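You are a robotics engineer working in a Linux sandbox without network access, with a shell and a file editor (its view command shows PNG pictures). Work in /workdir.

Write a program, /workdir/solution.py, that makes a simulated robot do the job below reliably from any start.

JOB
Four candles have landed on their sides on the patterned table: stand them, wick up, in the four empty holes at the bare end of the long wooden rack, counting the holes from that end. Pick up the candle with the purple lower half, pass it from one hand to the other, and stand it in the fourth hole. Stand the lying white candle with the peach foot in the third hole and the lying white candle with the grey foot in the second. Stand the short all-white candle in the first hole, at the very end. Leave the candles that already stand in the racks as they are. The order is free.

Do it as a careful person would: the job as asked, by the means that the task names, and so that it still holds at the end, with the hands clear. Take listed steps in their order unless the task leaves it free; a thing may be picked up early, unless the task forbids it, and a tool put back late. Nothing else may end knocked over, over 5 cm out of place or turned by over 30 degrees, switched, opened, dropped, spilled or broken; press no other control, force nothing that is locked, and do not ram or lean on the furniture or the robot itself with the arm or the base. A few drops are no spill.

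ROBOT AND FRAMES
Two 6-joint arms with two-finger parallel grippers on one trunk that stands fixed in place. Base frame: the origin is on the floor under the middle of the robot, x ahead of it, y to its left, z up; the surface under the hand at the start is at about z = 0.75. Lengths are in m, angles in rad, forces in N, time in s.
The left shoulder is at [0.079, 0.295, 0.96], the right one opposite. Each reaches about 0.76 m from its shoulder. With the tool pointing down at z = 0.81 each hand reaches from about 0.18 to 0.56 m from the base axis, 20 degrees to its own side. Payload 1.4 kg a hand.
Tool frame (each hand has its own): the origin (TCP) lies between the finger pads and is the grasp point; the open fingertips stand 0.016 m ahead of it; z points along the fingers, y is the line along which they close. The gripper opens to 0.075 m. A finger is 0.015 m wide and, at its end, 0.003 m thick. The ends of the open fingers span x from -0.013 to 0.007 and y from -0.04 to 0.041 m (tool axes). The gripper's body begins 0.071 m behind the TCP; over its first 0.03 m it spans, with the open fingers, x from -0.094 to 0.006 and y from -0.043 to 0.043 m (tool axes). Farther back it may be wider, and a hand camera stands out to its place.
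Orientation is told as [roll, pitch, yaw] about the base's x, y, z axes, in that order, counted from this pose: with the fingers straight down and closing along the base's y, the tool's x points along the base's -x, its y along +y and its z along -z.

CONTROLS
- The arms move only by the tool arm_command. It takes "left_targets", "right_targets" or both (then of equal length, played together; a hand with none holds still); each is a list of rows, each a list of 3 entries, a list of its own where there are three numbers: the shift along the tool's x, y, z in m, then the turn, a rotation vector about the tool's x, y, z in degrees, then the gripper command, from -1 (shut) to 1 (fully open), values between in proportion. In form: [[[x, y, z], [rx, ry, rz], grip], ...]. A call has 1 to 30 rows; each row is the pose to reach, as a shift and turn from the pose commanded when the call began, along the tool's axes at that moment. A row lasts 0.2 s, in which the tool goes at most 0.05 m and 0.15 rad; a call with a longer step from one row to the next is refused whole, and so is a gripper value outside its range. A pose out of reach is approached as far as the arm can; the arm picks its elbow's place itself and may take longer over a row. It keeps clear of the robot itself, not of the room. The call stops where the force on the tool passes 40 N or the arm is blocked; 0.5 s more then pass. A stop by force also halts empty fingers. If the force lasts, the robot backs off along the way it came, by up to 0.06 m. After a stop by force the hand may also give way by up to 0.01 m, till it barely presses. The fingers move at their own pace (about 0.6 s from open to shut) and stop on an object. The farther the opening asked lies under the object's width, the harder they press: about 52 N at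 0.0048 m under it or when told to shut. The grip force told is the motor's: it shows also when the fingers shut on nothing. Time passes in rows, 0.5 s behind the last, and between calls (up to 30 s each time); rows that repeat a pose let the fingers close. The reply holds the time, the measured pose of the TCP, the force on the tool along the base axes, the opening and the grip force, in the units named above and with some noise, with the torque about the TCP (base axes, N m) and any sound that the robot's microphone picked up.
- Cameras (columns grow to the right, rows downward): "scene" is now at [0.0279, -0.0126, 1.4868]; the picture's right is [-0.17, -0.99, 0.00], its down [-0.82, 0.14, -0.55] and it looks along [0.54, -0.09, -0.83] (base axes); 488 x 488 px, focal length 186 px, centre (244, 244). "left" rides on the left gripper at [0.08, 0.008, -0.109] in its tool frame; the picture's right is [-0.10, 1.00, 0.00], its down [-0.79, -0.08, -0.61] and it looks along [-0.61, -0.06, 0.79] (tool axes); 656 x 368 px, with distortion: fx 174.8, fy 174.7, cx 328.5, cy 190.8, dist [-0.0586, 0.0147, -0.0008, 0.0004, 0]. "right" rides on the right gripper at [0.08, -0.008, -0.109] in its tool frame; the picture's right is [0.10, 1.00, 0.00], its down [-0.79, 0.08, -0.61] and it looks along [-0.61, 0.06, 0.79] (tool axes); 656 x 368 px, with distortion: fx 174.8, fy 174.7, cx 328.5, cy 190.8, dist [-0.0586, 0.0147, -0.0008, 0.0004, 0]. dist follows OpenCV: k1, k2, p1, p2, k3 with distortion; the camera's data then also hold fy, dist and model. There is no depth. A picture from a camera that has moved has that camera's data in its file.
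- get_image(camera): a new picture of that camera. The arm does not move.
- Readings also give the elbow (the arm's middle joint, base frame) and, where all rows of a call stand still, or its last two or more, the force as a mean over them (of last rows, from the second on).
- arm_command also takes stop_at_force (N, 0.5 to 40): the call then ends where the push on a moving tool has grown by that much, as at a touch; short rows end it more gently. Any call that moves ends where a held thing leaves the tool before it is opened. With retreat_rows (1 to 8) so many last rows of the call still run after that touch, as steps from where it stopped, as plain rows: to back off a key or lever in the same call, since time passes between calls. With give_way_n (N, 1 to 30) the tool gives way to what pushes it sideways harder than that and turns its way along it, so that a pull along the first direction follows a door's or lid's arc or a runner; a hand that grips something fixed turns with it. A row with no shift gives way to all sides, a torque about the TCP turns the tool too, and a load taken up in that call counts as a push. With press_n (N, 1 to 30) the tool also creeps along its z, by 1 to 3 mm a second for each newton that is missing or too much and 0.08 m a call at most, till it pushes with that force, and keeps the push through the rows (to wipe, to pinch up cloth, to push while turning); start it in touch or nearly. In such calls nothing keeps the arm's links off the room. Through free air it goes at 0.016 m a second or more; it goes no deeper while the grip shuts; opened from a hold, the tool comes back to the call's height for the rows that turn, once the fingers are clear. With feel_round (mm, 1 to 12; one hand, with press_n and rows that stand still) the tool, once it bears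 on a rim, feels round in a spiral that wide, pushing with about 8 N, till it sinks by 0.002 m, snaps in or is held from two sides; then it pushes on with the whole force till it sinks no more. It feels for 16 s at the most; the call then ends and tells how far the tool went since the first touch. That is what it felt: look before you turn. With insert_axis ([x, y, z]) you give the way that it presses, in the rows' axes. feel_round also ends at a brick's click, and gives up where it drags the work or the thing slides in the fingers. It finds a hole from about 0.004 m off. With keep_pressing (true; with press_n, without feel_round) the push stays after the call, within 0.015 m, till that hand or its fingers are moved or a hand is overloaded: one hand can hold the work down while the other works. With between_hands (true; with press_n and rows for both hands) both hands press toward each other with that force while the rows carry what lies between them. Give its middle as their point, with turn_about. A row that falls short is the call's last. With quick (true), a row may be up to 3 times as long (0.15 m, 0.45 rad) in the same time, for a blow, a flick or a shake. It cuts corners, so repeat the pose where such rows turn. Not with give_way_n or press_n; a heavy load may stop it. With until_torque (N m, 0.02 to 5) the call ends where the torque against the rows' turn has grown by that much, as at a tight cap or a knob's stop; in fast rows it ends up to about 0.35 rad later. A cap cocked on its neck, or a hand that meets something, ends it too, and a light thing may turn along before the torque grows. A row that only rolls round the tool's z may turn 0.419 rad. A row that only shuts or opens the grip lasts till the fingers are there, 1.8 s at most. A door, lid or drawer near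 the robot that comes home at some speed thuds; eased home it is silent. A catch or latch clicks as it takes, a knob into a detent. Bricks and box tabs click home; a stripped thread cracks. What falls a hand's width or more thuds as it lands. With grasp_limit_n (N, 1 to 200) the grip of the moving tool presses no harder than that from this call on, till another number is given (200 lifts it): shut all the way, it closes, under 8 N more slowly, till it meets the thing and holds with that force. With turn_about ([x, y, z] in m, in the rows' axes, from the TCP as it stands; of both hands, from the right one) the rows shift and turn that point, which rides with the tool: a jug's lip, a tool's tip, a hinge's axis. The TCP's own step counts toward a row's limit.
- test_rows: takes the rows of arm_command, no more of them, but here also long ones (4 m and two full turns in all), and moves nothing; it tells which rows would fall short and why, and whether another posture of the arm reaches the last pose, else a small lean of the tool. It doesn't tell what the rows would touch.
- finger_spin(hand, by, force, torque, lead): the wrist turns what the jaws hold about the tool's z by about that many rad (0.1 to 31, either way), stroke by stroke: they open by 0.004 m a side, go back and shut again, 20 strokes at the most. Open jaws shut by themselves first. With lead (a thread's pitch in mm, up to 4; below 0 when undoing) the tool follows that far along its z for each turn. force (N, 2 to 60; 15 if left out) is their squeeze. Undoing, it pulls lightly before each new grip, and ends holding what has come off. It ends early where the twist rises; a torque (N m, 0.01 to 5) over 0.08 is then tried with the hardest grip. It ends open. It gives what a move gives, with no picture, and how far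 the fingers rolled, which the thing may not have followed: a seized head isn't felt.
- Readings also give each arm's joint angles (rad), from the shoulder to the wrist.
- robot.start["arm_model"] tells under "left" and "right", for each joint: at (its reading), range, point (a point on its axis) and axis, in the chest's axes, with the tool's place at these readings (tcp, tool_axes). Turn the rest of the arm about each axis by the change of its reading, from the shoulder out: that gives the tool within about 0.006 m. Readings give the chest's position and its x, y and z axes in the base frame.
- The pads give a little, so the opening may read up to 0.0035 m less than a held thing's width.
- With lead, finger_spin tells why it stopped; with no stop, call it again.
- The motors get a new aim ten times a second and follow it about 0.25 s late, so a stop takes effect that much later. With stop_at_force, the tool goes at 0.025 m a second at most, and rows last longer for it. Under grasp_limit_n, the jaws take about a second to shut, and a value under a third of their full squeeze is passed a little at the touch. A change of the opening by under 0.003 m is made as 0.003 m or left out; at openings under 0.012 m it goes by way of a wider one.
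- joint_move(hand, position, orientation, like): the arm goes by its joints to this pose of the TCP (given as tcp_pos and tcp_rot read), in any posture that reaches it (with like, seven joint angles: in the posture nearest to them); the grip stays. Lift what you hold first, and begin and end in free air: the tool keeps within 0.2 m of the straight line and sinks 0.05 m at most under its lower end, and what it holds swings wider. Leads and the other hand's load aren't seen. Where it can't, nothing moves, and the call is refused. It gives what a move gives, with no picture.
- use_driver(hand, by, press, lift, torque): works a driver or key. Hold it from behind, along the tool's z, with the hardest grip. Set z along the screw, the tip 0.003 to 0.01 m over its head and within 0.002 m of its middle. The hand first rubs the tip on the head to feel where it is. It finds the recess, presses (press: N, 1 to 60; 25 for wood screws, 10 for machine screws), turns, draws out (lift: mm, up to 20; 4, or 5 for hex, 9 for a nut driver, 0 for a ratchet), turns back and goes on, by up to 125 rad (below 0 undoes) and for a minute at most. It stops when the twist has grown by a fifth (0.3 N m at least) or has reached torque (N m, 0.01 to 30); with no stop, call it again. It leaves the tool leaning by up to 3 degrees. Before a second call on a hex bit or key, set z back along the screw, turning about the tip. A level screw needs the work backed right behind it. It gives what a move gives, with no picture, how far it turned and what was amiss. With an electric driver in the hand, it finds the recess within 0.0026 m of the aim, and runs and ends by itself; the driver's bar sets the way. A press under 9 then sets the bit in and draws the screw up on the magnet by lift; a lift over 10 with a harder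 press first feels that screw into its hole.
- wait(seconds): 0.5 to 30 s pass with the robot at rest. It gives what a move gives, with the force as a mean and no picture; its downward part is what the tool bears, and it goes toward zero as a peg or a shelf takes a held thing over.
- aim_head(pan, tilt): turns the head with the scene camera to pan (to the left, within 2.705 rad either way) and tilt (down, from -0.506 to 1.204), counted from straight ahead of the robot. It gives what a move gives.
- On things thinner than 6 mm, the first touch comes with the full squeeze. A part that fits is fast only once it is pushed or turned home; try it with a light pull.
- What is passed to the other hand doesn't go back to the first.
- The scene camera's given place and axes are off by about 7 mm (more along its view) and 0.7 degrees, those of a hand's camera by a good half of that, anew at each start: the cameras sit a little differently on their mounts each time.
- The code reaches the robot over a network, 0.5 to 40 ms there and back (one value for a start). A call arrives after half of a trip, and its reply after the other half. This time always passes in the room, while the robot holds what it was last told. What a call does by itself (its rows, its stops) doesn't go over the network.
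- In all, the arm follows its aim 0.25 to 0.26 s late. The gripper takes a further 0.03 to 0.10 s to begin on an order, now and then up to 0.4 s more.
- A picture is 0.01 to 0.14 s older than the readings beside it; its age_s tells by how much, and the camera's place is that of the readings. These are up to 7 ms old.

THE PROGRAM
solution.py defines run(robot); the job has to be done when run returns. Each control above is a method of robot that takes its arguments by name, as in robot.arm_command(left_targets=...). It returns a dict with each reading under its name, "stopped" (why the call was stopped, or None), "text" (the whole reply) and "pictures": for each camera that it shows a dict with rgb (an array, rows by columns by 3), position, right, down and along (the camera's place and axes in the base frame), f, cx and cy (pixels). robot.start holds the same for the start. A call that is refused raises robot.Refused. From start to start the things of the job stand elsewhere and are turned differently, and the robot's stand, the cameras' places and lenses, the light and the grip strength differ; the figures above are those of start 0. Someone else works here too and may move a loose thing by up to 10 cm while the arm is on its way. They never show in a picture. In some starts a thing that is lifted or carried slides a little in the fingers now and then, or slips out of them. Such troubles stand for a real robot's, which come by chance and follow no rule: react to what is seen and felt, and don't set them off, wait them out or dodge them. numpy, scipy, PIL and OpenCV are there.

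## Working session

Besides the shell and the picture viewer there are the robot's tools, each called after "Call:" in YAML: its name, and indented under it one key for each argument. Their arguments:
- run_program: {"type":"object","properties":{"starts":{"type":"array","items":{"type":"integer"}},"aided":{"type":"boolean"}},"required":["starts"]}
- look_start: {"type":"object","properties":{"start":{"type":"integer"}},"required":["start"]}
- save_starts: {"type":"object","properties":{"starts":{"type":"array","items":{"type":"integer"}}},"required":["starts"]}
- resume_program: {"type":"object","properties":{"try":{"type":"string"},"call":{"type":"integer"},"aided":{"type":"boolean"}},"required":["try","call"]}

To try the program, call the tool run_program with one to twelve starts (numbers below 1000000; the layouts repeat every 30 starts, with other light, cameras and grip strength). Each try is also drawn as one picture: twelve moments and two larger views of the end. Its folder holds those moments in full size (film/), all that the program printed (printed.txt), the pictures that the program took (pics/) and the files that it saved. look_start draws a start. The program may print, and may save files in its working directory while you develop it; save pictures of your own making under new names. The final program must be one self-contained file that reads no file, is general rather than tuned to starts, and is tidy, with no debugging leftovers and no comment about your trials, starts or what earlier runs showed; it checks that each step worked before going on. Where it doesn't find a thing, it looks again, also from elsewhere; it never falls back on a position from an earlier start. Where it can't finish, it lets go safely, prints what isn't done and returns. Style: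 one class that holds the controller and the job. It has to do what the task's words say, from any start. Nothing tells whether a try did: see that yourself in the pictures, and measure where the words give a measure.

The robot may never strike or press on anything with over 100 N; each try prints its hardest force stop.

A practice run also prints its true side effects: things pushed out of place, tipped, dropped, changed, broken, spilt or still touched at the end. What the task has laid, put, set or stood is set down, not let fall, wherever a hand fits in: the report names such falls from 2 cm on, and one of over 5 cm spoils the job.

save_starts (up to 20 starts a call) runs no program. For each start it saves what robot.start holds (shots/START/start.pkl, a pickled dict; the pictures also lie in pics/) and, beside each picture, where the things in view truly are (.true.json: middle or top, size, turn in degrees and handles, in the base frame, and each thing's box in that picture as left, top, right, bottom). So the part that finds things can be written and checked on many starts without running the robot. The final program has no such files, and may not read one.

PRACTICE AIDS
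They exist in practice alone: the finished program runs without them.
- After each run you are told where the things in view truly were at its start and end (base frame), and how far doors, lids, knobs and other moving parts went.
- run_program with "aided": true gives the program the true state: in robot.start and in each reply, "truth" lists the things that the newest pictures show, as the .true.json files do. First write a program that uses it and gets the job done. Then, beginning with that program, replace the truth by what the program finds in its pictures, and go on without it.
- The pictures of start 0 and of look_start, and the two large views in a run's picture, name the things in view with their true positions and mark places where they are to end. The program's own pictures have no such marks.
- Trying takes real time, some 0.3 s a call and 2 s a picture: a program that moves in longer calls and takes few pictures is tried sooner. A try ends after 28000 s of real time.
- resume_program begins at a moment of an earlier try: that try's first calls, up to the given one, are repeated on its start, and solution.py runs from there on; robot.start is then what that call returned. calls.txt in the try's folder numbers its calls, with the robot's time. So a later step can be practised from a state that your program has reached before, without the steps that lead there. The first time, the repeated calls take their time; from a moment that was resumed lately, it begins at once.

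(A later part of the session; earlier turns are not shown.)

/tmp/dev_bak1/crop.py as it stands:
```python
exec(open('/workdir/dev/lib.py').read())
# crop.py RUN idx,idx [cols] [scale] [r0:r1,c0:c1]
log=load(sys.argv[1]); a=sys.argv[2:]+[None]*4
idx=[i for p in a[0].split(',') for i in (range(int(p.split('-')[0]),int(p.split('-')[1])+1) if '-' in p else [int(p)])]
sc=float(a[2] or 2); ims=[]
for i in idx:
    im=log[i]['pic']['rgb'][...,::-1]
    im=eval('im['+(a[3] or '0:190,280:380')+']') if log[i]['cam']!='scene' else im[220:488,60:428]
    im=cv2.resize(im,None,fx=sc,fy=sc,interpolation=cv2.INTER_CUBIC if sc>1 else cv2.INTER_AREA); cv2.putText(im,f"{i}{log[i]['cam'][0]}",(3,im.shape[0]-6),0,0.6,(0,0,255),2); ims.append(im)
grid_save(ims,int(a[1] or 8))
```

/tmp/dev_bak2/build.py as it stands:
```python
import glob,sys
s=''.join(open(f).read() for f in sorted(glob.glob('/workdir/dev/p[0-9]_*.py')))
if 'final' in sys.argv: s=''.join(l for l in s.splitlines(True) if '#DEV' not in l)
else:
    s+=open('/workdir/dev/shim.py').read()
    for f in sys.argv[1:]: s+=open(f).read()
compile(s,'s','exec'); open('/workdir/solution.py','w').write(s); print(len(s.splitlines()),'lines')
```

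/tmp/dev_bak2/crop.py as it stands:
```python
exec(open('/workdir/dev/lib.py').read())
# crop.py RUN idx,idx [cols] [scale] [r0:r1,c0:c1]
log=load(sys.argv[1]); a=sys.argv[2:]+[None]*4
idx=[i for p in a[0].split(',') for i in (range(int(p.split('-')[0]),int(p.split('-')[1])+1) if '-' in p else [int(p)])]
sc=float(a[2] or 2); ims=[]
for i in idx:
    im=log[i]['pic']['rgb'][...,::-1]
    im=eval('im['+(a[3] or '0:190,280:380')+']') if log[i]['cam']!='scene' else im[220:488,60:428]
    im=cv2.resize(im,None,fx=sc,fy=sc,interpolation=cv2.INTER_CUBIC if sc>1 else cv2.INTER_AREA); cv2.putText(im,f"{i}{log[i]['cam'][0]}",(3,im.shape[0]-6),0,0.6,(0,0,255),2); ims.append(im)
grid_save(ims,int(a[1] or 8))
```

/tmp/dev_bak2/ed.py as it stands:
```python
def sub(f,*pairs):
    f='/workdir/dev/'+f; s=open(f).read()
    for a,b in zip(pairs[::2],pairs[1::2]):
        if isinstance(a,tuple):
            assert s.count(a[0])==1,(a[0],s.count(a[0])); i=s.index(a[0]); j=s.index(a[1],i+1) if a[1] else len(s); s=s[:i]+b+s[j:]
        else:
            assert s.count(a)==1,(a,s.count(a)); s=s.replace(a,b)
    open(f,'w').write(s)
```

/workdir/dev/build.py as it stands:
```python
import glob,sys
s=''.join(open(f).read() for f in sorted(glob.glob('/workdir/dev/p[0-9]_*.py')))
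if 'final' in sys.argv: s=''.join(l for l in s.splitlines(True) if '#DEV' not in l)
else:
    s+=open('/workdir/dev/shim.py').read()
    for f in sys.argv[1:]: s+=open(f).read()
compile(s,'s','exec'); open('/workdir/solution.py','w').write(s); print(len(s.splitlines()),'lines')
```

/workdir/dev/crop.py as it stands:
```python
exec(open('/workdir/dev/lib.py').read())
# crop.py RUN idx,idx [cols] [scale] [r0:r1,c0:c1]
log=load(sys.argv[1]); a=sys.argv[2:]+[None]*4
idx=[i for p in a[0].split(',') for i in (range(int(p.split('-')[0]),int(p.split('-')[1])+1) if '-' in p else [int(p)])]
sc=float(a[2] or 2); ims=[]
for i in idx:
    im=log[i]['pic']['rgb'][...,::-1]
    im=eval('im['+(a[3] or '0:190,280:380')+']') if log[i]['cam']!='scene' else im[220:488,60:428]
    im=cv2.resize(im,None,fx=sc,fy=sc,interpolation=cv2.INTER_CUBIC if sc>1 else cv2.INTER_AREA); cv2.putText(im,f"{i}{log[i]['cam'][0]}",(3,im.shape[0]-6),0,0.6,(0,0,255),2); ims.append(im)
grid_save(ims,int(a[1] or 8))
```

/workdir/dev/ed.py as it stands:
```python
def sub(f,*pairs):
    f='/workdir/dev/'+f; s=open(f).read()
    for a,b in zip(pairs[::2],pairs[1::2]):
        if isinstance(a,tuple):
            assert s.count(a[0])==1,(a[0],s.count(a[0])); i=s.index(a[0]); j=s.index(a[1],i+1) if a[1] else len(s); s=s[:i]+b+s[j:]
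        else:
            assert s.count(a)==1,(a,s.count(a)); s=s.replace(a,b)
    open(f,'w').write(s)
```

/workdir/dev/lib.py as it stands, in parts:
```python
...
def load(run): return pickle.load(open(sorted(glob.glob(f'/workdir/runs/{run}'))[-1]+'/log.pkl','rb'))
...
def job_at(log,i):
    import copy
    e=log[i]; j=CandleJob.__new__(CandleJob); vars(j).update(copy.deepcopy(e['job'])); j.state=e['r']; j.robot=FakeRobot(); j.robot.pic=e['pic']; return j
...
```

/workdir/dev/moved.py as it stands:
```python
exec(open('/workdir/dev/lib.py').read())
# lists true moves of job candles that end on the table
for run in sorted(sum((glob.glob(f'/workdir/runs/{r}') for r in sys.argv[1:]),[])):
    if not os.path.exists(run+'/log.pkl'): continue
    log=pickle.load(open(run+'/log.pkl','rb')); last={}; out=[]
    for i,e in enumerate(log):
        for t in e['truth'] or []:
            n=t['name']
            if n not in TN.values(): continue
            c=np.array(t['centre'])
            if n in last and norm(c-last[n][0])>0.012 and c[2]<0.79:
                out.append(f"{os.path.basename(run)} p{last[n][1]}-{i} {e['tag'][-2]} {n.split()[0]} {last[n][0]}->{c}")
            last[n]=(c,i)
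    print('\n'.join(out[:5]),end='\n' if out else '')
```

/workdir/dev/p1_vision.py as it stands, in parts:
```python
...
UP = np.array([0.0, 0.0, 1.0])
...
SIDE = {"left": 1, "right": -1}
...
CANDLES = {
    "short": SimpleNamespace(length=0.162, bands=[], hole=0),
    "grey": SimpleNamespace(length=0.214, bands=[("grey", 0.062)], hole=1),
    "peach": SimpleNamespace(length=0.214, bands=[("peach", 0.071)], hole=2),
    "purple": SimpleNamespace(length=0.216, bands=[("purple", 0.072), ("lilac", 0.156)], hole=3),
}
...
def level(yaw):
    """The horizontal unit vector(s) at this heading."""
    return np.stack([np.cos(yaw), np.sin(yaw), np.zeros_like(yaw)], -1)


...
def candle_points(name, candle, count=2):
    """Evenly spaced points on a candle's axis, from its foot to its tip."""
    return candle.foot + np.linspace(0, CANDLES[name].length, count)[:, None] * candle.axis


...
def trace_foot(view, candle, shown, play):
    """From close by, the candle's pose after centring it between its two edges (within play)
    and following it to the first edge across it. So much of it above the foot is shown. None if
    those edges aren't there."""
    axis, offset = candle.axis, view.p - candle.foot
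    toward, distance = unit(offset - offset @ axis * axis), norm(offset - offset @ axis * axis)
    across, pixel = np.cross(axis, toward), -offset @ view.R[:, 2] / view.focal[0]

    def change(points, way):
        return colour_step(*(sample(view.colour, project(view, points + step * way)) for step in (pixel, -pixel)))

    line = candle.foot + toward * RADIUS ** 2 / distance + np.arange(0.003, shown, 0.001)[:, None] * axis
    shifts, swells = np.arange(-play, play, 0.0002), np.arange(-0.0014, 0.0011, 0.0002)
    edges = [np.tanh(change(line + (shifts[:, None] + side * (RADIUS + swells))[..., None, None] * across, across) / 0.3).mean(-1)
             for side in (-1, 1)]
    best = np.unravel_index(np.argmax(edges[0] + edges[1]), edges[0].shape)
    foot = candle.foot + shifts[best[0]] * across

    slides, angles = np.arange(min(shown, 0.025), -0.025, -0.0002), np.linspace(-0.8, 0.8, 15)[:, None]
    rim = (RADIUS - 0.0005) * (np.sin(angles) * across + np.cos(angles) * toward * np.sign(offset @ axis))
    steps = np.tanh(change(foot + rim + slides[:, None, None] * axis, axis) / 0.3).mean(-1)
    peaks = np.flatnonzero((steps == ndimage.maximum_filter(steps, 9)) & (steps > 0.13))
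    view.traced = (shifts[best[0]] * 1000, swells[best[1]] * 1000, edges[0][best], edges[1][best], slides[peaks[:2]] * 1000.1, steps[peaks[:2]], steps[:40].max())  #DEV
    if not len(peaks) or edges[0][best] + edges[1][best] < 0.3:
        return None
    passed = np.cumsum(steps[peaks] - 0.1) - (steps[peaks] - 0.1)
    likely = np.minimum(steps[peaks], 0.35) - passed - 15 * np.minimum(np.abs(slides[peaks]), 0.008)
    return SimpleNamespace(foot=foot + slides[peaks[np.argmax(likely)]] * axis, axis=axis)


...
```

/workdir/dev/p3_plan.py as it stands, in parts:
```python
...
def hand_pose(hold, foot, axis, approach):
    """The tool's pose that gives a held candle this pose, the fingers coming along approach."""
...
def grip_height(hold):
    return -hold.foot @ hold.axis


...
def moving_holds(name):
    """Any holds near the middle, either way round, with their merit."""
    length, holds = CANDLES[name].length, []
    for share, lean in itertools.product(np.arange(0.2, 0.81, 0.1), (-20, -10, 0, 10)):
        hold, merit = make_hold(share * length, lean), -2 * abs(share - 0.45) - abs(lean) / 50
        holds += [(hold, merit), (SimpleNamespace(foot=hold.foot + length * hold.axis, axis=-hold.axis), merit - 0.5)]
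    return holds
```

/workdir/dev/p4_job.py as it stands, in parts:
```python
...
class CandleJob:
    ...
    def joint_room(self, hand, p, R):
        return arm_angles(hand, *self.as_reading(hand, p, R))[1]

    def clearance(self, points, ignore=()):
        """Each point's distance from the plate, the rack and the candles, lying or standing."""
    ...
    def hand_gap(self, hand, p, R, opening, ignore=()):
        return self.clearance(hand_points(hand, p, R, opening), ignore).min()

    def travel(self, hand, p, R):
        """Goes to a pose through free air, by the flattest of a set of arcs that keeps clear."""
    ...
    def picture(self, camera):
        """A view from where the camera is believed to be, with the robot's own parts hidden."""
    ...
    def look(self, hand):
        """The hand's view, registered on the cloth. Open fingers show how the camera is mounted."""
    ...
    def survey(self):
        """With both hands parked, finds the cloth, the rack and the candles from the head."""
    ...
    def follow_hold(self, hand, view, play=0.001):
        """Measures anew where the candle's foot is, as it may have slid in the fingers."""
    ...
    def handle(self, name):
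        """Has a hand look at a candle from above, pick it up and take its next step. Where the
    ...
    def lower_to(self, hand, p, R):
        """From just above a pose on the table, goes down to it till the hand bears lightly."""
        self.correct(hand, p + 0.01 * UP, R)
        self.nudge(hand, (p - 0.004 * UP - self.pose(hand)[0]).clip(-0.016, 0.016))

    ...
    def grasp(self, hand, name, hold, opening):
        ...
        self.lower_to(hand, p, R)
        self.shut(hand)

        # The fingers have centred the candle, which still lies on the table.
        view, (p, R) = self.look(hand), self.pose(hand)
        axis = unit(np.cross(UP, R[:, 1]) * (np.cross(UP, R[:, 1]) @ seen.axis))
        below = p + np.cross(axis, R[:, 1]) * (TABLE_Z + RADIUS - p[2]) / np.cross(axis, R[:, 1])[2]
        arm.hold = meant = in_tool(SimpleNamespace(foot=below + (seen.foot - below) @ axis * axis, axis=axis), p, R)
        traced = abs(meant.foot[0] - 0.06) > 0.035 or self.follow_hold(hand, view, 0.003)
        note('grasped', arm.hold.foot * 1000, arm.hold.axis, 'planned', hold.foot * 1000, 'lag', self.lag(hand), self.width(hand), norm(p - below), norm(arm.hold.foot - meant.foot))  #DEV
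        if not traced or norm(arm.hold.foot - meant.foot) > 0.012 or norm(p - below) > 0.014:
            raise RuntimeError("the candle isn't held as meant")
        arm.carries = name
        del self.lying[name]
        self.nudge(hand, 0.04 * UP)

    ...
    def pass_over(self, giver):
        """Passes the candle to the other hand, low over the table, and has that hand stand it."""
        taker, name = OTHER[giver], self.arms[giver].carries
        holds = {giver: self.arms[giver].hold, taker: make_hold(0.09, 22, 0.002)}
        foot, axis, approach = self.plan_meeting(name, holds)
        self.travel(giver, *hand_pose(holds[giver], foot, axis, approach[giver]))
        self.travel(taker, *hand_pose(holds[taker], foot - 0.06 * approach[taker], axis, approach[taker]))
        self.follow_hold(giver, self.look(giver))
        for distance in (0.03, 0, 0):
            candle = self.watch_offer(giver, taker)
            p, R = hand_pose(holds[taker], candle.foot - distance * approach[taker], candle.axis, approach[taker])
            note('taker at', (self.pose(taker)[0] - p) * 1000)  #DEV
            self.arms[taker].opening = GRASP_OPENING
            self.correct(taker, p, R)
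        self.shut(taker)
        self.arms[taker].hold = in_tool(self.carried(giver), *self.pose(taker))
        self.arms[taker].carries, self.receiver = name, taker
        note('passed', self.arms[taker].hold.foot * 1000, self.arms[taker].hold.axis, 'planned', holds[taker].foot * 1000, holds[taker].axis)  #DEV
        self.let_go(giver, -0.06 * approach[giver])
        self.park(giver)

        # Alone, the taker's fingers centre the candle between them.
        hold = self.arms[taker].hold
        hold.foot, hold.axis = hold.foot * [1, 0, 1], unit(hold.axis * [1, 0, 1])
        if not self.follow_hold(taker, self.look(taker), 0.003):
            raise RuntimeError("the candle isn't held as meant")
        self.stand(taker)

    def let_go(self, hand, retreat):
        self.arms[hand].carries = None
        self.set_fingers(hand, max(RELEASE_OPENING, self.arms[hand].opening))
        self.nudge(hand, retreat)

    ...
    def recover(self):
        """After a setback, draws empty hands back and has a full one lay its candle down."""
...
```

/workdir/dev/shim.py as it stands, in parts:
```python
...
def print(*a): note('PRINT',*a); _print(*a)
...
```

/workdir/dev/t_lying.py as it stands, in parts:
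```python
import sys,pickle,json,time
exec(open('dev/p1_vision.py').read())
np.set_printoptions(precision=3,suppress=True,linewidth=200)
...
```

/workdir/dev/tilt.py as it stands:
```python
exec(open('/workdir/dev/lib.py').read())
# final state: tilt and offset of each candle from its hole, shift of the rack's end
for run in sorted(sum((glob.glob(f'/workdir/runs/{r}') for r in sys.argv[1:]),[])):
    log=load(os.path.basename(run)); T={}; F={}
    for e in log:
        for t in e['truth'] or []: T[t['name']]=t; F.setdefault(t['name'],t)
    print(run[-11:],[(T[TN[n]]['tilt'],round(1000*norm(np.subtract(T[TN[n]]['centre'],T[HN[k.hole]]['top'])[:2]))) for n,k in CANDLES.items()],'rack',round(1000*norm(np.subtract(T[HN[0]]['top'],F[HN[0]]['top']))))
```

Call:
run_program:
  starts: [12,11,13,14,15,16,17,18]
  aided: true

```text
start 12: the program ran to its end; ended at 245 s after 181 calls; force stops 0; side effects: none; picture: runs/018_start12/film.png
truly, at the start (base frame, m): lilac dipped candle middle [0.383, -0.2, 0.761], turned 90.0 degrees; third free rack hole top [0.482, 0.018, 0.773], turned 90.0 degrees; drying block middle [1.572, -1.101, 0.823], turned -145.0 degrees; peach dipped candle middle [0.349, 0.117, 0.761], turned 90.0 degrees; fourth free rack hole top [0.512, -0.032, 0.773], turned 90.0 degrees; grey dipped candle middle [0.349, 0.017, 0.761], turned 90.0 degrees; fifth free rack hole top [0.482, -0.082, 0.773], turned 90.0 degrees; short candle middle [0.357, -0.1, 0.761], turned 90.0 degrees; last free rack hole top [0.512, -0.132, 0.773], turned 90.0 degrees; gold dot candle middle [0.512, 0.068, 0.886], turned -150.0 degrees; dotted candle middle [0.475, 0.217, 0.875], turned 159.0 degrees; mint dipped candle middle [0.499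, 0.181, 0.875], turned 161.0 degrees; copper painted candle middle [0.497, 0.247, 0.876], turned 160.0 degrees; end drying rack middle [0.498, 0.1, 0.773], turned 90.0 degrees; cloud pattern candle middle [0.472, 0.289, 0.875], turned 157.0 degrees; spotted candle middle [0.498, 0.314, 0.878], turned 159.0 degrees
truly, at the end (base frame, m): lilac dipped candle middle [0.484, 0.018, 0.886], turned -167.0 degrees; third free rack hole top [0.483, 0.018, 0.773], turned 90.0 degrees; drying block middle [1.572, -1.101, 0.823], turned -145.0 degrees; peach dipped candle middle [0.514, -0.031, 0.886], turned -102.0 degrees; fourth free rack hole top [0.513, -0.032, 0.773], turned 90.0 degrees; grey dipped candle middle [0.484, -0.081, 0.886], turned 112.0 degrees; fifth free rack hole top [0.484, -0.082, 0.773], turned 90.0 degrees; short candle middle [0.514, -0.132, 0.86], turned 114.0 degrees; last free rack hole top [0.514, -0.132, 0.773], turned 90.0 degrees; paint brush middle [0.402, 0.466, 0.809], turned -43.0 degrees; paint brush middle [0.397, 0.478, 0.804], turned -45.0 degrees; ribbed glass middle [0.315, 0.547, 0.806], turned 90.0 degrees; mobile phone middle [0.185, 0.418, 0.754], turned 92.0 degrees; lavender candle middle [0.484, 0.494, 0.875], turned 154.0 degrees; fir sprig candle middle [0.495, 0.403, 0.879], turned 156.0 degrees; holly candle middle [0.505, 0.459, 0.876], turned 156.0 degrees
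Setback: the candle isn't where it was

start 11: the program ran to its end; ended at 206 s after 163 calls; force stops 0; side effects: none; picture: runs/018_start11/film.png
truly, at the start (base frame, m): lilac dipped candle middle [0.383, -0.15, 0.761], turned 90.0 degrees; third free rack hole top [0.482, 0.068, 0.773], turned 90.0 degrees; drying block middle [1.634, -1.078, 0.823], turned -85.0 degrees; peach dipped candle middle [0.349, 0.167, 0.761], turned 90.0 degrees; fourth free rack hole top [0.512, 0.018, 0.773], turned 90.0 degrees; grey dipped candle middle [0.349, 0.067, 0.761], turned 90.0 degrees; fifth free rack hole top [0.482, -0.032, 0.773], turned 90.0 degrees; short candle middle [0.357, -0.05, 0.761], turned 90.0 degrees; last free rack hole top [0.512, -0.082, 0.773], turned 90.0 degrees; gold dot candle middle [0.512, 0.118, 0.886], turned -150.0 degrees; dotted candle middle [0.475, 0.267, 0.875], turned 159.0 degrees; mint dipped candle middle [0.499, 0.231, 0.875], turned 161.0 degrees; copper painted candle middle [0.497, 0.297, 0.876], turned 160.0 degrees; cloud pattern candle middle [0.472, 0.339, 0.875], turned 157.0 degrees; end drying rack middle [0.498, 0.15, 0.773], turned 90.0 degrees; spotted candle middle [0.498, 0.364, 0.878], turned 159.0 degrees
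truly, at the end (base frame, m): lilac dipped candle middle [0.483, 0.069, 0.886], turned -168.0 degrees; third free rack hole top [0.482, 0.068, 0.773], turned 90.0 degrees; drying block middle [1.634, -1.078, 0.823], turned -85.0 degrees; peach dipped candle middle [0.513, 0.019, 0.886], turned 100.0 degrees; fourth free rack hole top [0.512, 0.018, 0.773], turned 90.0 degrees; grey dipped candle middle [0.483, -0.031, 0.886], turned 89.0 degrees; fifth free rack hole top [0.483, -0.032, 0.773], turned 90.0 degrees; short candle middle [0.513, -0.081, 0.86], turned 112.0 degrees; last free rack hole top [0.513, -0.082, 0.773], turned 90.0 degrees; mobile phone middle [0.185, 0.468, 0.754], turned 92.0 degrees; ribbed glass middle [0.315, 0.597, 0.806], turned 90.0 degrees; plastic pot middle [0.394, 0.377, 0.775], turned 90.0 degrees; fir sprig candle middle [0.495, 0.453, 0.879], turned 156.0 degrees; cloud pattern candle middle [0.472, 0.339, 0.875], turned 157.0 degrees; lavender candle middle [0.484, 0.544, 0.875], turned 154.0 degrees; spotted candle middle [0.498, 0.364, 0.878], turned 159.0 degrees

start 13: the program ran to its end; ended at 208 s after 165 calls; force stops 0; side effects: none; picture: runs/018_start13/film.png
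truly, at the start (base frame, m): lilac dipped candle middle [0.383, -0.2, 0.761], turned 90.0 degrees; third free rack hole top [0.482, 0.018, 0.773], turned 90.0 degrees; drying block middle [1.631, -1.108, 0.823], turned 54.0 degrees; peach dipped candle middle [0.349, 0.117, 0.761], turned 90.0 degrees; fourth free rack hole top [0.512, -0.032, 0.773], turned 90.0 degrees; grey dipped candle middle [0.349, 0.017, 0.761], turned 90.0 degrees; fifth free rack hole top [0.482, -0.082, 0.773], turned 90.0 degrees; short candle middle [0.357, -0.1, 0.761], turned 90.0 degrees; last free rack hole top [0.512, -0.132, 0.773], turned 90.0 degrees; gold dot candle middle [0.512, 0.068, 0.886], turned -150.0 degrees; mint dipped candle middle [0.499, 0.181, 0.875], turned 161.0 degrees; dotted candle middle [0.475, 0.217, 0.875], turned 159.0 degrees; copper painted candle middle [0.497, 0.247, 0.876], turned 160.0 degrees; end drying rack middle [0.498, 0.1, 0.773], turned 90.0 degrees; cloud pattern candle middle [0.472, 0.289, 0.875], turned 157.0 degrees; spotted candle middle [0.498, 0.314, 0.878], turned 159.0 degrees
truly, at the end (base frame, m): lilac dipped candle middle [0.484, 0.019, 0.886], turned -170.0 degrees; third free rack hole top [0.483, 0.018, 0.773], turned 90.0 degrees; drying block middle [1.631, -1.108, 0.823], turned 54.0 degrees; peach dipped candle middle [0.514, -0.032, 0.886], turned 92.0 degrees; fourth free rack hole top [0.513, -0.032, 0.773], turned 90.0 degrees; grey dipped candle middle [0.483, -0.081, 0.886], turned 112.0 degrees; fifth free rack hole top [0.483, -0.082, 0.773], turned 90.0 degrees; short candle middle [0.514, -0.131, 0.86], turned 115.0 degrees; last free rack hole top [0.513, -0.132, 0.773], turned 90.0 degrees; paint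 brush middle [0.402, 0.466, 0.809], turned -43.0 degrees; ribbed glass middle [0.315, 0.547, 0.806], turned 90.0 degrees; mobile phone middle [0.185, 0.418, 0.754], turned 92.0 degrees; lavender candle middle [0.484, 0.494, 0.875], turned 154.0 degrees; ribbed glass middle [0.4, 0.584, 0.806], turned 90.0 degrees; fir sprig candle middle [0.495, 0.403, 0.879], turned 156.0 degrees; holly candle middle [0.505, 0.459, 0.876], turned 156.0 degrees

start 14: the program ran to its end; ended at 229 s after 168 calls; force stops 0; side effects: none; picture: runs/018_start14/film.png
truly, at the start (base frame, m): lilac dipped candle middle [0.383, -0.2, 0.761], turned 90.0 degrees; third free rack hole top [0.482, 0.018, 0.773], turned 90.0 degrees; drying block middle [1.6, -1.096, 0.823], turned -36.0 degrees; peach dipped candle middle [0.349, 0.117, 0.761], turned 90.0 degrees; fourth free rack hole top [0.512, -0.032, 0.773], turned 90.0 degrees; grey dipped candle middle [0.349, 0.017, 0.761], turned 90.0 degrees; fifth free rack hole top [0.482, -0.082, 0.773], turned 90.0 degrees; short candle middle [0.357, -0.1, 0.761], turned 90.0 degrees; last free rack hole top [0.512, -0.132, 0.773], turned 90.0 degrees; gold dot candle middle [0.512, 0.068, 0.886], turned -150.0 degrees; dotted candle middle [0.475, 0.217, 0.875], turned 159.0 degrees; mint dipped candle middle [0.499, 0.181, 0.875], turned 161.0 degrees; end drying rack middle [0.498, 0.1, 0.773], turned 90.0 degrees; copper painted candle middle [0.497, 0.247, 0.876], turned 160.0 degrees; cloud pattern candle middle [0.472, 0.289, 0.875], turned 157.0 degrees; plastic pot middle [0.394, 0.327, 0.775], turned 90.0 degrees
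truly, at the end (base frame, m): lilac dipped candle middle [0.482, 0.018, 0.886], turned -171.0 degrees; third free rack hole top [0.482, 0.018, 0.773], turned 90.0 degrees; drying block middle [1.6, -1.096, 0.823], turned -36.0 degrees; peach dipped candle middle [0.512, -0.031, 0.886], turned 92.0 degrees; fourth free rack hole top [0.512, -0.032, 0.773], turned 90.0 degrees; grey dipped candle middle [0.482, -0.081, 0.886], turned 113.0 degrees; fifth free rack hole top [0.482, -0.082, 0.773], turned 90.0 degrees; short candle middle [0.513, -0.131, 0.86], turned 113.0 degrees; last free rack hole top [0.512, -0.132, 0.773], turned 90.0 degrees; paint brush middle [0.402, 0.466, 0.809], turned -43.0 degrees; ribbed glass middle [0.315, 0.547, 0.806], turned 90.0 degrees; mobile phone middle [0.185, 0.418, 0.754], turned 92.0 degrees; lavender candle middle [0.484, 0.494, 0.875], turned 154.0 degrees; fir sprig candle middle [0.495, 0.403, 0.879], turned 156.0 degrees; holly candle middle [0.505, 0.459, 0.876], turned 156.0 degrees; plastic pot middle [0.394, 0.327, 0.775], turned 90.0 degrees

start 15: the program ran to its end; ended at 216 s after 171 calls; force stops 0; side effects: none; picture: runs/018_start15/film.png
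truly, at the start (base frame, m): lilac dipped candle middle [0.383, -0.15, 0.761], turned 90.0 degrees; third free rack hole top [0.482, 0.069, 0.773], turned 90.0 degrees; drying block middle [1.697, -1.039, 0.823], turned -13.0 degrees; peach dipped candle middle [0.348, 0.168, 0.761], turned 90.0 degrees; fourth free rack hole top [0.512, 0.019, 0.773], turned 90.0 degrees; grey dipped candle middle [0.349, 0.068, 0.761], turned 90.0 degrees; fifth free rack hole top [0.482, -0.031, 0.773], turned 90.0 degrees; short candle middle [0.357, -0.05, 0.761], turned 90.0 degrees; last free rack hole top [0.512, -0.081, 0.773], turned 90.0 degrees; dotted candle middle [0.475, 0.267, 0.875], turned 159.0 degrees; mint dipped candle middle [0.498, 0.231, 0.875], turned 161.0 degrees; gold dot candle middle [0.512, 0.119, 0.886], turned -150.0 degrees; copper painted candle middle [0.497, 0.297, 0.876], turned 160.0 degrees; cloud pattern candle middle [0.472, 0.339, 0.875], turned 157.0 degrees; spotted candle middle [0.498, 0.364, 0.878], turned 159.0 degrees; end drying rack middle [0.498, 0.15, 0.773], turned 90.0 degrees
truly, at the end (base frame, m): lilac dipped candle middle [0.483, 0.068, 0.886], turned -171.0 degrees; third free rack hole top [0.482, 0.069, 0.773], turned 90.0 degrees; drying block middle [1.697, -1.039, 0.823], turned -13.0 degrees; peach dipped candle middle [0.513, 0.019, 0.886], turned 101.0 degrees; fourth free rack hole top [0.512, 0.019, 0.773], turned 90.0 degrees; grey dipped candle middle [0.483, -0.032, 0.886], turned 89.0 degrees; fifth free rack hole top [0.482, -0.031, 0.773], turned 90.0 degrees; short candle middle [0.513, -0.081, 0.86], turned 113.0 degrees; last free rack hole top [0.512, -0.081, 0.773], turned 90.0 degrees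; mobile phone middle [0.185, 0.468, 0.754], turned 92.0 degrees; ribbed glass middle [0.315, 0.597, 0.806], turned 90.0 degrees; plastic pot middle [0.394, 0.377, 0.775], turned 90.0 degrees; cloud pattern candle middle [0.472, 0.339, 0.875], turned 157.0 degrees; fir sprig candle middle [0.495, 0.454, 0.879], turned 156.0 degrees; spotted candle middle [0.498, 0.364, 0.878], turned 159.0 degrees; lavender candle middle [0.484, 0.544, 0.875], turned 154.0 degrees

start 16: the program ran to its end; ended at 307 s after 213 calls; force stops 0; side effects: none; picture: runs/018_start16/film.png
truly, at the start (base frame, m): lilac dipped candle middle [0.383, -0.1, 0.761], turned 90.0 degrees; third free rack hole top [0.482, 0.119, 0.773], turned 90.0 degrees; drying block middle [1.68, -1.016, 0.823], turned -66.0 degrees; peach dipped candle middle [0.348, 0.218, 0.761], turned 90.0 degrees; fourth free rack hole top [0.512, 0.069, 0.773], turned 90.0 degrees; grey dipped candle middle [0.349, 0.118, 0.761], turned 90.0 degrees; fifth free rack hole top [0.482, 0.019, 0.773], turned 90.0 degrees; short candle middle [0.357, 0.0, 0.761], turned 90.0 degrees; last free rack hole top [0.512, -0.031, 0.773], turned 90.0 degrees; gold dot candle middle [0.512, 0.169, 0.886], turned -150.0 degrees; mint dipped candle middle [0.498, 0.281, 0.875], turned 161.0 degrees; dotted candle middle [0.475, 0.317, 0.875], turned 159.0 degrees; copper painted candle middle [0.497, 0.347, 0.876], turned 160.0 degrees; end drying rack middle [0.498, 0.2, 0.773], turned 90.0 degrees; cloud pattern candle middle [0.472, 0.389, 0.875], turned 157.0 degrees; spotted candle middle [0.498, 0.414, 0.878], turned 159.0 degrees
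truly, at the end (base frame, m): lilac dipped candle middle [0.483, 0.119, 0.886], turned -161.0 degrees; third free rack hole top [0.482, 0.119, 0.773], turned 90.0 degrees; drying block middle [1.68, -1.016, 0.823], turned -66.0 degrees; peach dipped candle middle [0.513, 0.069, 0.886], turned 100.0 degrees; fourth free rack hole top [0.512, 0.069, 0.773], turned 90.0 degrees; grey dipped candle middle [0.483, 0.018, 0.886], turned 85.0 degrees; fifth free rack hole top [0.482, 0.019, 0.773], turned 90.0 degrees; short candle middle [0.513, -0.032, 0.86], turned 87.0 degrees; last free rack hole top [0.513, -0.031, 0.773], turned 90.0 degrees; cloud pattern candle middle [0.472, 0.389, 0.875], turned 157.0 degrees; plastic pot middle [0.394, 0.427, 0.775], turned 90.0 degrees; mobile phone middle [0.185, 0.518, 0.754], turned 92.0 degrees; spotted candle middle [0.498, 0.414, 0.878], turned 159.0 degrees; fir sprig candle middle [0.495, 0.504, 0.879], turned 156.0 degrees; dotted candle middle [0.475, 0.317, 0.875], turned 159.0 degrees; copper painted candle middle [0.497, 0.347, 0.876], turned 160.0 degrees
Setback: the candle isn't held as meant
Setback: the candle isn't held as meant
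Setback: the candle isn't held as meant
Setback: the candle isn't held as meant

start 17: the program ran to its end; ended at 207 s after 169 calls; force stops 0; side effects: none; picture: runs/018_start17/film.png
truly, at the start (base frame, m): lilac dipped candle middle [0.383, -0.1, 0.761], turned 90.0 degrees; third free rack hole top [0.482, 0.119, 0.773], turned 90.0 degrees; drying block middle [1.601, -1.003, 0.823], turned 74.0 degrees; peach dipped candle middle [0.348, 0.218, 0.761], turned 90.0 degrees; fourth free rack hole top [0.512, 0.069, 0.773], turned 90.0 degrees; grey dipped candle middle [0.349, 0.118, 0.761], turned 90.0 degrees; fifth free rack hole top [0.482, 0.019, 0.773], turned 90.0 degrees; short candle middle [0.357, 0.0, 0.761], turned 90.0 degrees; last free rack hole top [0.512, -0.031, 0.773], turned 90.0 degrees; mint dipped candle middle [0.498, 0.281, 0.875], turned 161.0 degrees; dotted candle middle [0.475, 0.317, 0.875], turned 159.0 degrees; gold dot candle middle [0.512, 0.169, 0.886], turned -150.0 degrees; copper painted candle middle [0.497, 0.347, 0.876], turned 160.0 degrees; cloud pattern candle middle [0.472, 0.389, 0.875], turned 157.0 degrees; end drying rack middle [0.498, 0.2, 0.773], turned 90.0 degrees; spotted candle middle [0.498, 0.414, 0.878], turned 159.0 degrees
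truly, at the end (base frame, m): lilac dipped candle middle [0.482, 0.119, 0.886], turned -165.0 degrees; third free rack hole top [0.482, 0.119, 0.773], turned 90.0 degrees; drying block middle [1.601, -1.003, 0.823], turned 74.0 degrees; peach dipped candle middle [0.513, 0.069, 0.886], turned 100.0 degrees; fourth free rack hole top [0.512, 0.069, 0.773], turned 90.0 degrees; grey dipped candle middle [0.482, 0.019, 0.886], turned 84.0 degrees; fifth free rack hole top [0.482, 0.019, 0.773], turned 90.0 degrees; short candle middle [0.512, -0.032, 0.86], turned 91.0 degrees; last free rack hole top [0.512, -0.031, 0.773], turned 90.0 degrees; cloud pattern candle middle [0.472, 0.389, 0.875], turned 157.0 degrees; plastic pot middle [0.394, 0.427, 0.775], turned 90.0 degrees; fir sprig candle middle [0.495, 0.504, 0.879], turned 156.0 degrees; mobile phone middle [0.185, 0.518, 0.754], turned 92.0 degrees; spotted candle middle [0.498, 0.414, 0.878], turned 159.0 degrees; ribbed glass middle [0.315, 0.647, 0.806], turned 90.0 degrees; dotted candle middle [0.475, 0.317, 0.875], turned 159.0 degrees

start 18: the program ran to its end; ended at 255 s after 185 calls; force stops 0; side effects: none; picture: runs/018_start18/film.png
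truly, at the start (base frame, m): lilac dipped candle middle [0.383, -0.15, 0.761], turned 90.0 degrees; third free rack hole top [0.482, 0.069, 0.773], turned 90.0 degrees; drying block middle [1.554, -1.065, 0.823], turned -130.0 degrees; peach dipped candle middle [0.348, 0.168, 0.761], turned 90.0 degrees; fourth free rack hole top [0.512, 0.019, 0.773], turned 90.0 degrees; grey dipped candle middle [0.349, 0.068, 0.761], turned 90.0 degrees; fifth free rack hole top [0.482, -0.031, 0.773], turned 90.0 degrees; short candle middle [0.357, -0.05, 0.761], turned 90.0 degrees; last free rack hole top [0.512, -0.081, 0.773], turned 90.0 degrees; gold dot candle middle [0.512, 0.119, 0.886], turned -150.0 degrees; dotted candle middle [0.475, 0.267, 0.875], turned 159.0 degrees; mint dipped candle middle [0.498, 0.231, 0.875], turned 161.0 degrees; copper painted candle middle [0.497, 0.297, 0.876], turned 160.0 degrees; cloud pattern candle middle [0.472, 0.339, 0.875], turned 157.0 degrees; end drying rack middle [0.498, 0.15, 0.773], turned 90.0 degrees; spotted candle middle [0.498, 0.364, 0.878], turned 159.0 degrees
truly, at the end (base frame, m): lilac dipped candle middle [0.483, 0.069, 0.886], turned -154.0 degrees; third free rack hole top [0.483, 0.069, 0.773], turned 90.0 degrees; drying block middle [1.554, -1.065, 0.823], turned -130.0 degrees; peach dipped candle middle [0.513, 0.019, 0.886], turned 99.0 degrees; fourth free rack hole top [0.513, 0.019, 0.773], turned 90.0 degrees; grey dipped candle middle [0.483, -0.032, 0.886], turned 164.0 degrees; fifth free rack hole top [0.483, -0.031, 0.773], turned 90.0 degrees; short candle middle [0.513, -0.081, 0.86], turned 112.0 degrees; last free rack hole top [0.513, -0.081, 0.773], turned 90.0 degrees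; paint brush middle [0.402, 0.516, 0.809], turned -43.0 degrees; paint brush middle [0.397, 0.528, 0.804], turned -45.0 degrees; mobile phone middle [0.185, 0.468, 0.754], turned 92.0 degrees; ribbed glass middle [0.315, 0.597, 0.806], turned 90.0 degrees; plastic pot middle [0.394, 0.377, 0.775], turned 90.0 degrees; fir sprig candle middle [0.495, 0.454, 0.879], turned 156.0 degrees; cloud pattern candle middle [0.472, 0.339, 0.875], turned 157.0 degrees
Setback: the candle isn't where it was
Setback: the candle isn't held as meant
```

```bash
cd /workdir; cp -r dev /tmp/dev_bak3; python dev/tilt.py '018*'; python dev/moved.py '018*'; for r in 16 18; do grep -B3 "held as meant" runs/018_start$r/notes.txt | grep -E "hold|grasped|passed" | cut -c1-165; done
```

```text
018_start11 [(0, 1), (0, 1), (0, 1), (0, 1)] rack 1
018_start12 [(0, 0), (0, 1), (0, 1), (0, 1)] rack 2
018_start13 [(0, 1), (0, 1), (0, 1), (0, 1)] rack 1
018_start14 [(0, 1), (0, 1), (0, 1), (0, 0)] rack 0
018_start15 [(0, 1), (0, 1), (0, 1), (0, 1)] rack 0
018_start16 [(0, 1), (0, 1), (0, 1), (0, 1)] rack 1
018_start17 [(0, 1), (0, 0), (0, 1), (0, 0)] rack 0
018_start18 [(0, 0), (0, 1), (0, 0), (0, 0)] rack 1
018_start12 p17-18 grasp peach [0.349 0.117 0.761]->[0.313 0.128 0.761]
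018_start12 p18-19 run peach [0.313 0.128 0.761]->[0.284 0.132 0.761]
018_start18 p32-33 grasp grey [0.349 0.068 0.761]->[0.323 0.04  0.761]
c126 p52 hold right True [19.3 -0.2 3.0] (0.200 -0.400 0.397 0.469 [14.2 1.6] [0.267 0.303] 0.267)
c126 p52 grasped [19.3 -0.2 3.0] [-0.988 0.000 0.155] planned [33.5 0.0 0.8] lag 0.007 0.021 0.006 0.014
c138 p56 hold right True [16.5 -0.2 3.5] (0.200 -0.400 0.423 0.458 [16.4 14.2] [0.237 0.218] 0.237)
c138 p56 grasped [16.5 -0.2 3.5] [-0.988 -0.000 0.153] planned [33.5 0.0 0.8] lag 0.007 0.021 0.006 0.016
c150 p60 hold right True [19.5 0.0 3.1] (0.000 -0.400 0.421 0.423 [13.8 0.8] [0.279 0.288] 0.279)
c150 p60 grasped [19.5 0.0 3.1] [-0.989 -0.000 0.151] planned [33.5 0.0 0.8] lag 0.008 0.021 0.006 0.014
c162 p64 hold right True [20.5 0.0 2.8] (0.000 -0.400 0.400 0.394 [14.1 4.9] [0.257 0.211] 0.257)
c162 p64 grasped [20.5 0.0 2.8] [-0.987 -0.000 0.160] planned [33.5 0.0 0.8] lag 0.006 0.021 0.006 0.014
c132 p54 hold right True [16.3 0.2 1.3] (-0.200 -0.600 0.369 0.512 [19.8 7.2] [0.205 0.174] 0.205)
c132 p54 grasped [16.3 0.2 1.3] [-0.965 0.000 0.263] planned [33.4 0.0 -2.7] lag 0.005 0.021 0.006 0.020
```

```bash
cd /workdir; python dev/crop.py 018_start16 51,52,56,60,64,68 6 3 110:220,305:375; cp v/a.png v/b.png;  python dev/crop.py 018_start18 53,54,58,59 6 3 110:220,305:375; python -c "
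import cv2,numpy as np
cv2.imwrite('v/a.png',np.vstack([cv2.imread('v/b.png'),cv2.imread('v/a.png')]))"
```

```text
(no output)
```

View /workdir/v/a.png

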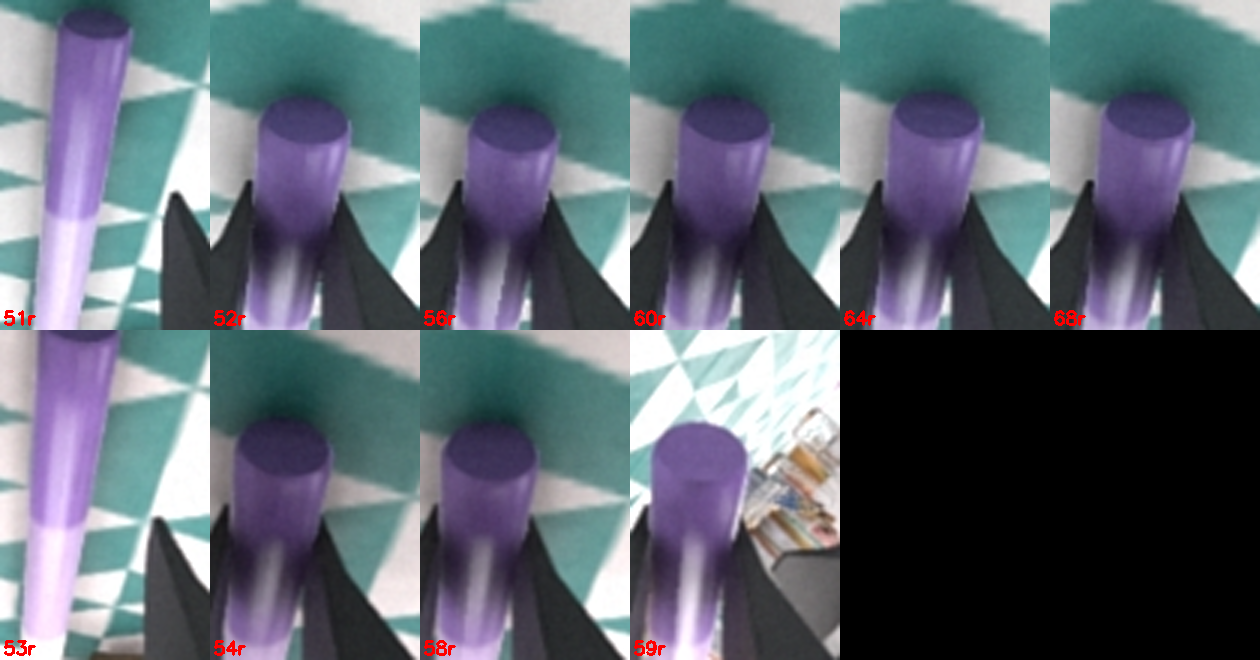

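```bash
cd /workdir/dev; cat > e.py <<'EOF'
from ed import sub
sub('p1_vision.py',"""    passed = np.cumsum(steps[peaks] - 0.1) - (steps[peaks] - 0.1)
""","""    # Where the candle's end face shows, its near rim comes first and doesn't count.
    passed = (np.cumsum(steps[peaks] - 0.1) - (steps[peaks] - 0.1)) * (offset @ axis > 0)
""")
EOF
python e.py; cat > t_c.py <<'EOF'
exec(open('/workdir/dev/lib.py').read())
for run in sorted(sum((glob.glob(f'/workdir/runs/{r}') for r in sys.argv[1:]),[])):
    log=load(os.path.basename(run)); o=[]
    for i,e in enumerate(log):
        if e['tag'][-2:]==['pass_over','look'] and grip_height(e['job']['arms'][e['cam']].hold)<0.05:
            h=e['cam']; hold=e['job']['arms'][h].hold
            for k in(i-1,i):
                r=[]
                for g in(0.033,0.027,0.039):
                    j=job_at(log,k); a=j.arms[h]; a.hold=SimpleNamespace(foot=hold.foot+(grip_height(hold)-g)*hold.axis,axis=hold.axis); ok=j.follow_hold(h,j.picture(h),0.003); r.append(round(grip_height(a.hold)*1000) if ok else 0)
                o.append(r)
        if e['tag'][-2:]==['pass_over','look'] and grip_height(e['job']['arms'][e['cam']].hold)>0.05:
            o.append([round(1000*grip_height(x['job']['arms'][e['cam']].hold)) for x in log[i:i+2]])
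    print(run[-11:],o)
EOF
python t_c.py '01[78]*'
```

```text
017_start10 [[32, 32, 53], [32, 32, 42], [90, 90]]
017_start12 [[29, 29, 50], [34, 29, 40], [90, 91]]
/017_start5 [[29, 29, 50], [29, 29, 38], [92, 92]]
/017_start9 [[49, 28, 49], [28, 28, 43], [90, 90]]
018_start11 [[31, 31, 52], [31, 31, 31], [91, 90]]
018_start12 [[49, 28, 49], [34, 27, 38], [90, 90]]
018_start13 [[49, 27, 49], [33, 28, 28], [93, 92]]
018_start14 [[30, 30, 51], [30, 30, 30], [91, 90]]
018_start15 [[51, 51, 51], [29, 29, 29], [89, 88]]
018_start16 [[33, 33, 55], [32, 32, 35], [92, 92]]
018_start17 [[33, 22, 53], [32, 32, 40], [93, 92]]
018_start18 [[30, 30, 52], [30, 30, 30], [89, 90]]
```

```bash
cd /workdir/dev; cat > e.py <<'EOF'
from ed import sub
sub('p1_vision.py',"""    # Where the candle's end face shows, its near rim comes first and doesn't count.
    passed = (np.cumsum(steps[peaks] - 0.1) - (steps[peaks] - 0.1)) * (offset @ axis > 0)
""","""    passed = np.cumsum(steps[peaks] - 0.1) - (steps[peaks] - 0.1)
""","np.cos(angles) * toward * np.sign(offset @ axis))","np.cos(angles) * toward)")
sub('p4_job.py',
"        traced = abs(meant.foot[0] - 0.06) > 0.035 or self.follow_hold(hand, view, 0.003)\n",
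"""        foot_shows = 0 < meant.foot[0] < 0.095 and (arm.lens_at - meant.foot) @ meant.axis > 0.015
        traced = not foot_shows or self.follow_hold(hand, view, 0.003)
""",
"        self.follow_hold(giver, self.look(giver))\n","        self.look(giver)\n")
EOF
python e.py; cat > scramble.py <<'EOF'


def prepare(job):
    """Dev only: lays some candles anew at random, as an outside push might leave them."""
    rng=np.random.default_rng(int(abs(job.state['left_tcp_pos'][0])*1e4+abs(job.state['right_tcp_pos'][1])*1e7))
    job.survey(); names=list(rng.permutation(['short','peach','grey'])[:1])+['purple']
    for name in names:
        def put(hand):
            arm=job.arms[hand]
            for k in range(3000):
                yaw=rng.uniform(-1,1)*(1.6 if rng.random()<0.7 else 3.1); mid=middle+level(rng.uniform(0,6.3))*rng.uniform(0.05,0.11)
                c=SimpleNamespace(foot=mid-level(yaw)*CANDLES[name].length/2,axis=level(yaw)); p,R=hand_pose(arm.hold,c.foot,c.axis,-UP)
                if abs(yaw)>0.6 and job.joint_room(hand,p+np.outer([0,0.04],UP),R).min()>0.05 and job.clearance(candle_points(name,c,15)).min()>0.014 and job.hand_gap(hand,p,R,0.04)>0.004: break
            job.travel(hand,p+0.04*UP,R); job.look(hand); job.lower_to(hand,p,R); job.let_go(hand,0.045*UP); job.lying[name]=c
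            print('scrambled',name,mid[:2].round(2),round(np.degrees(yaw)))
        job.next_step=lambda n:(put,dict.fromkeys(SIDE,[h for h in moving_holds(n) if rng.random()<0.5]))
        for _ in range(3):
            try:
                middle=candle_points(name,job.lying[name]).mean(0); job.handle(name); job.survey(); break
            except RuntimeError as e: print('prep',e); job.recover(); job.survey()
        del job.next_step
EOF
cd ..; python dev/build.py dev/scramble.py
```

```text
1520 lines
```

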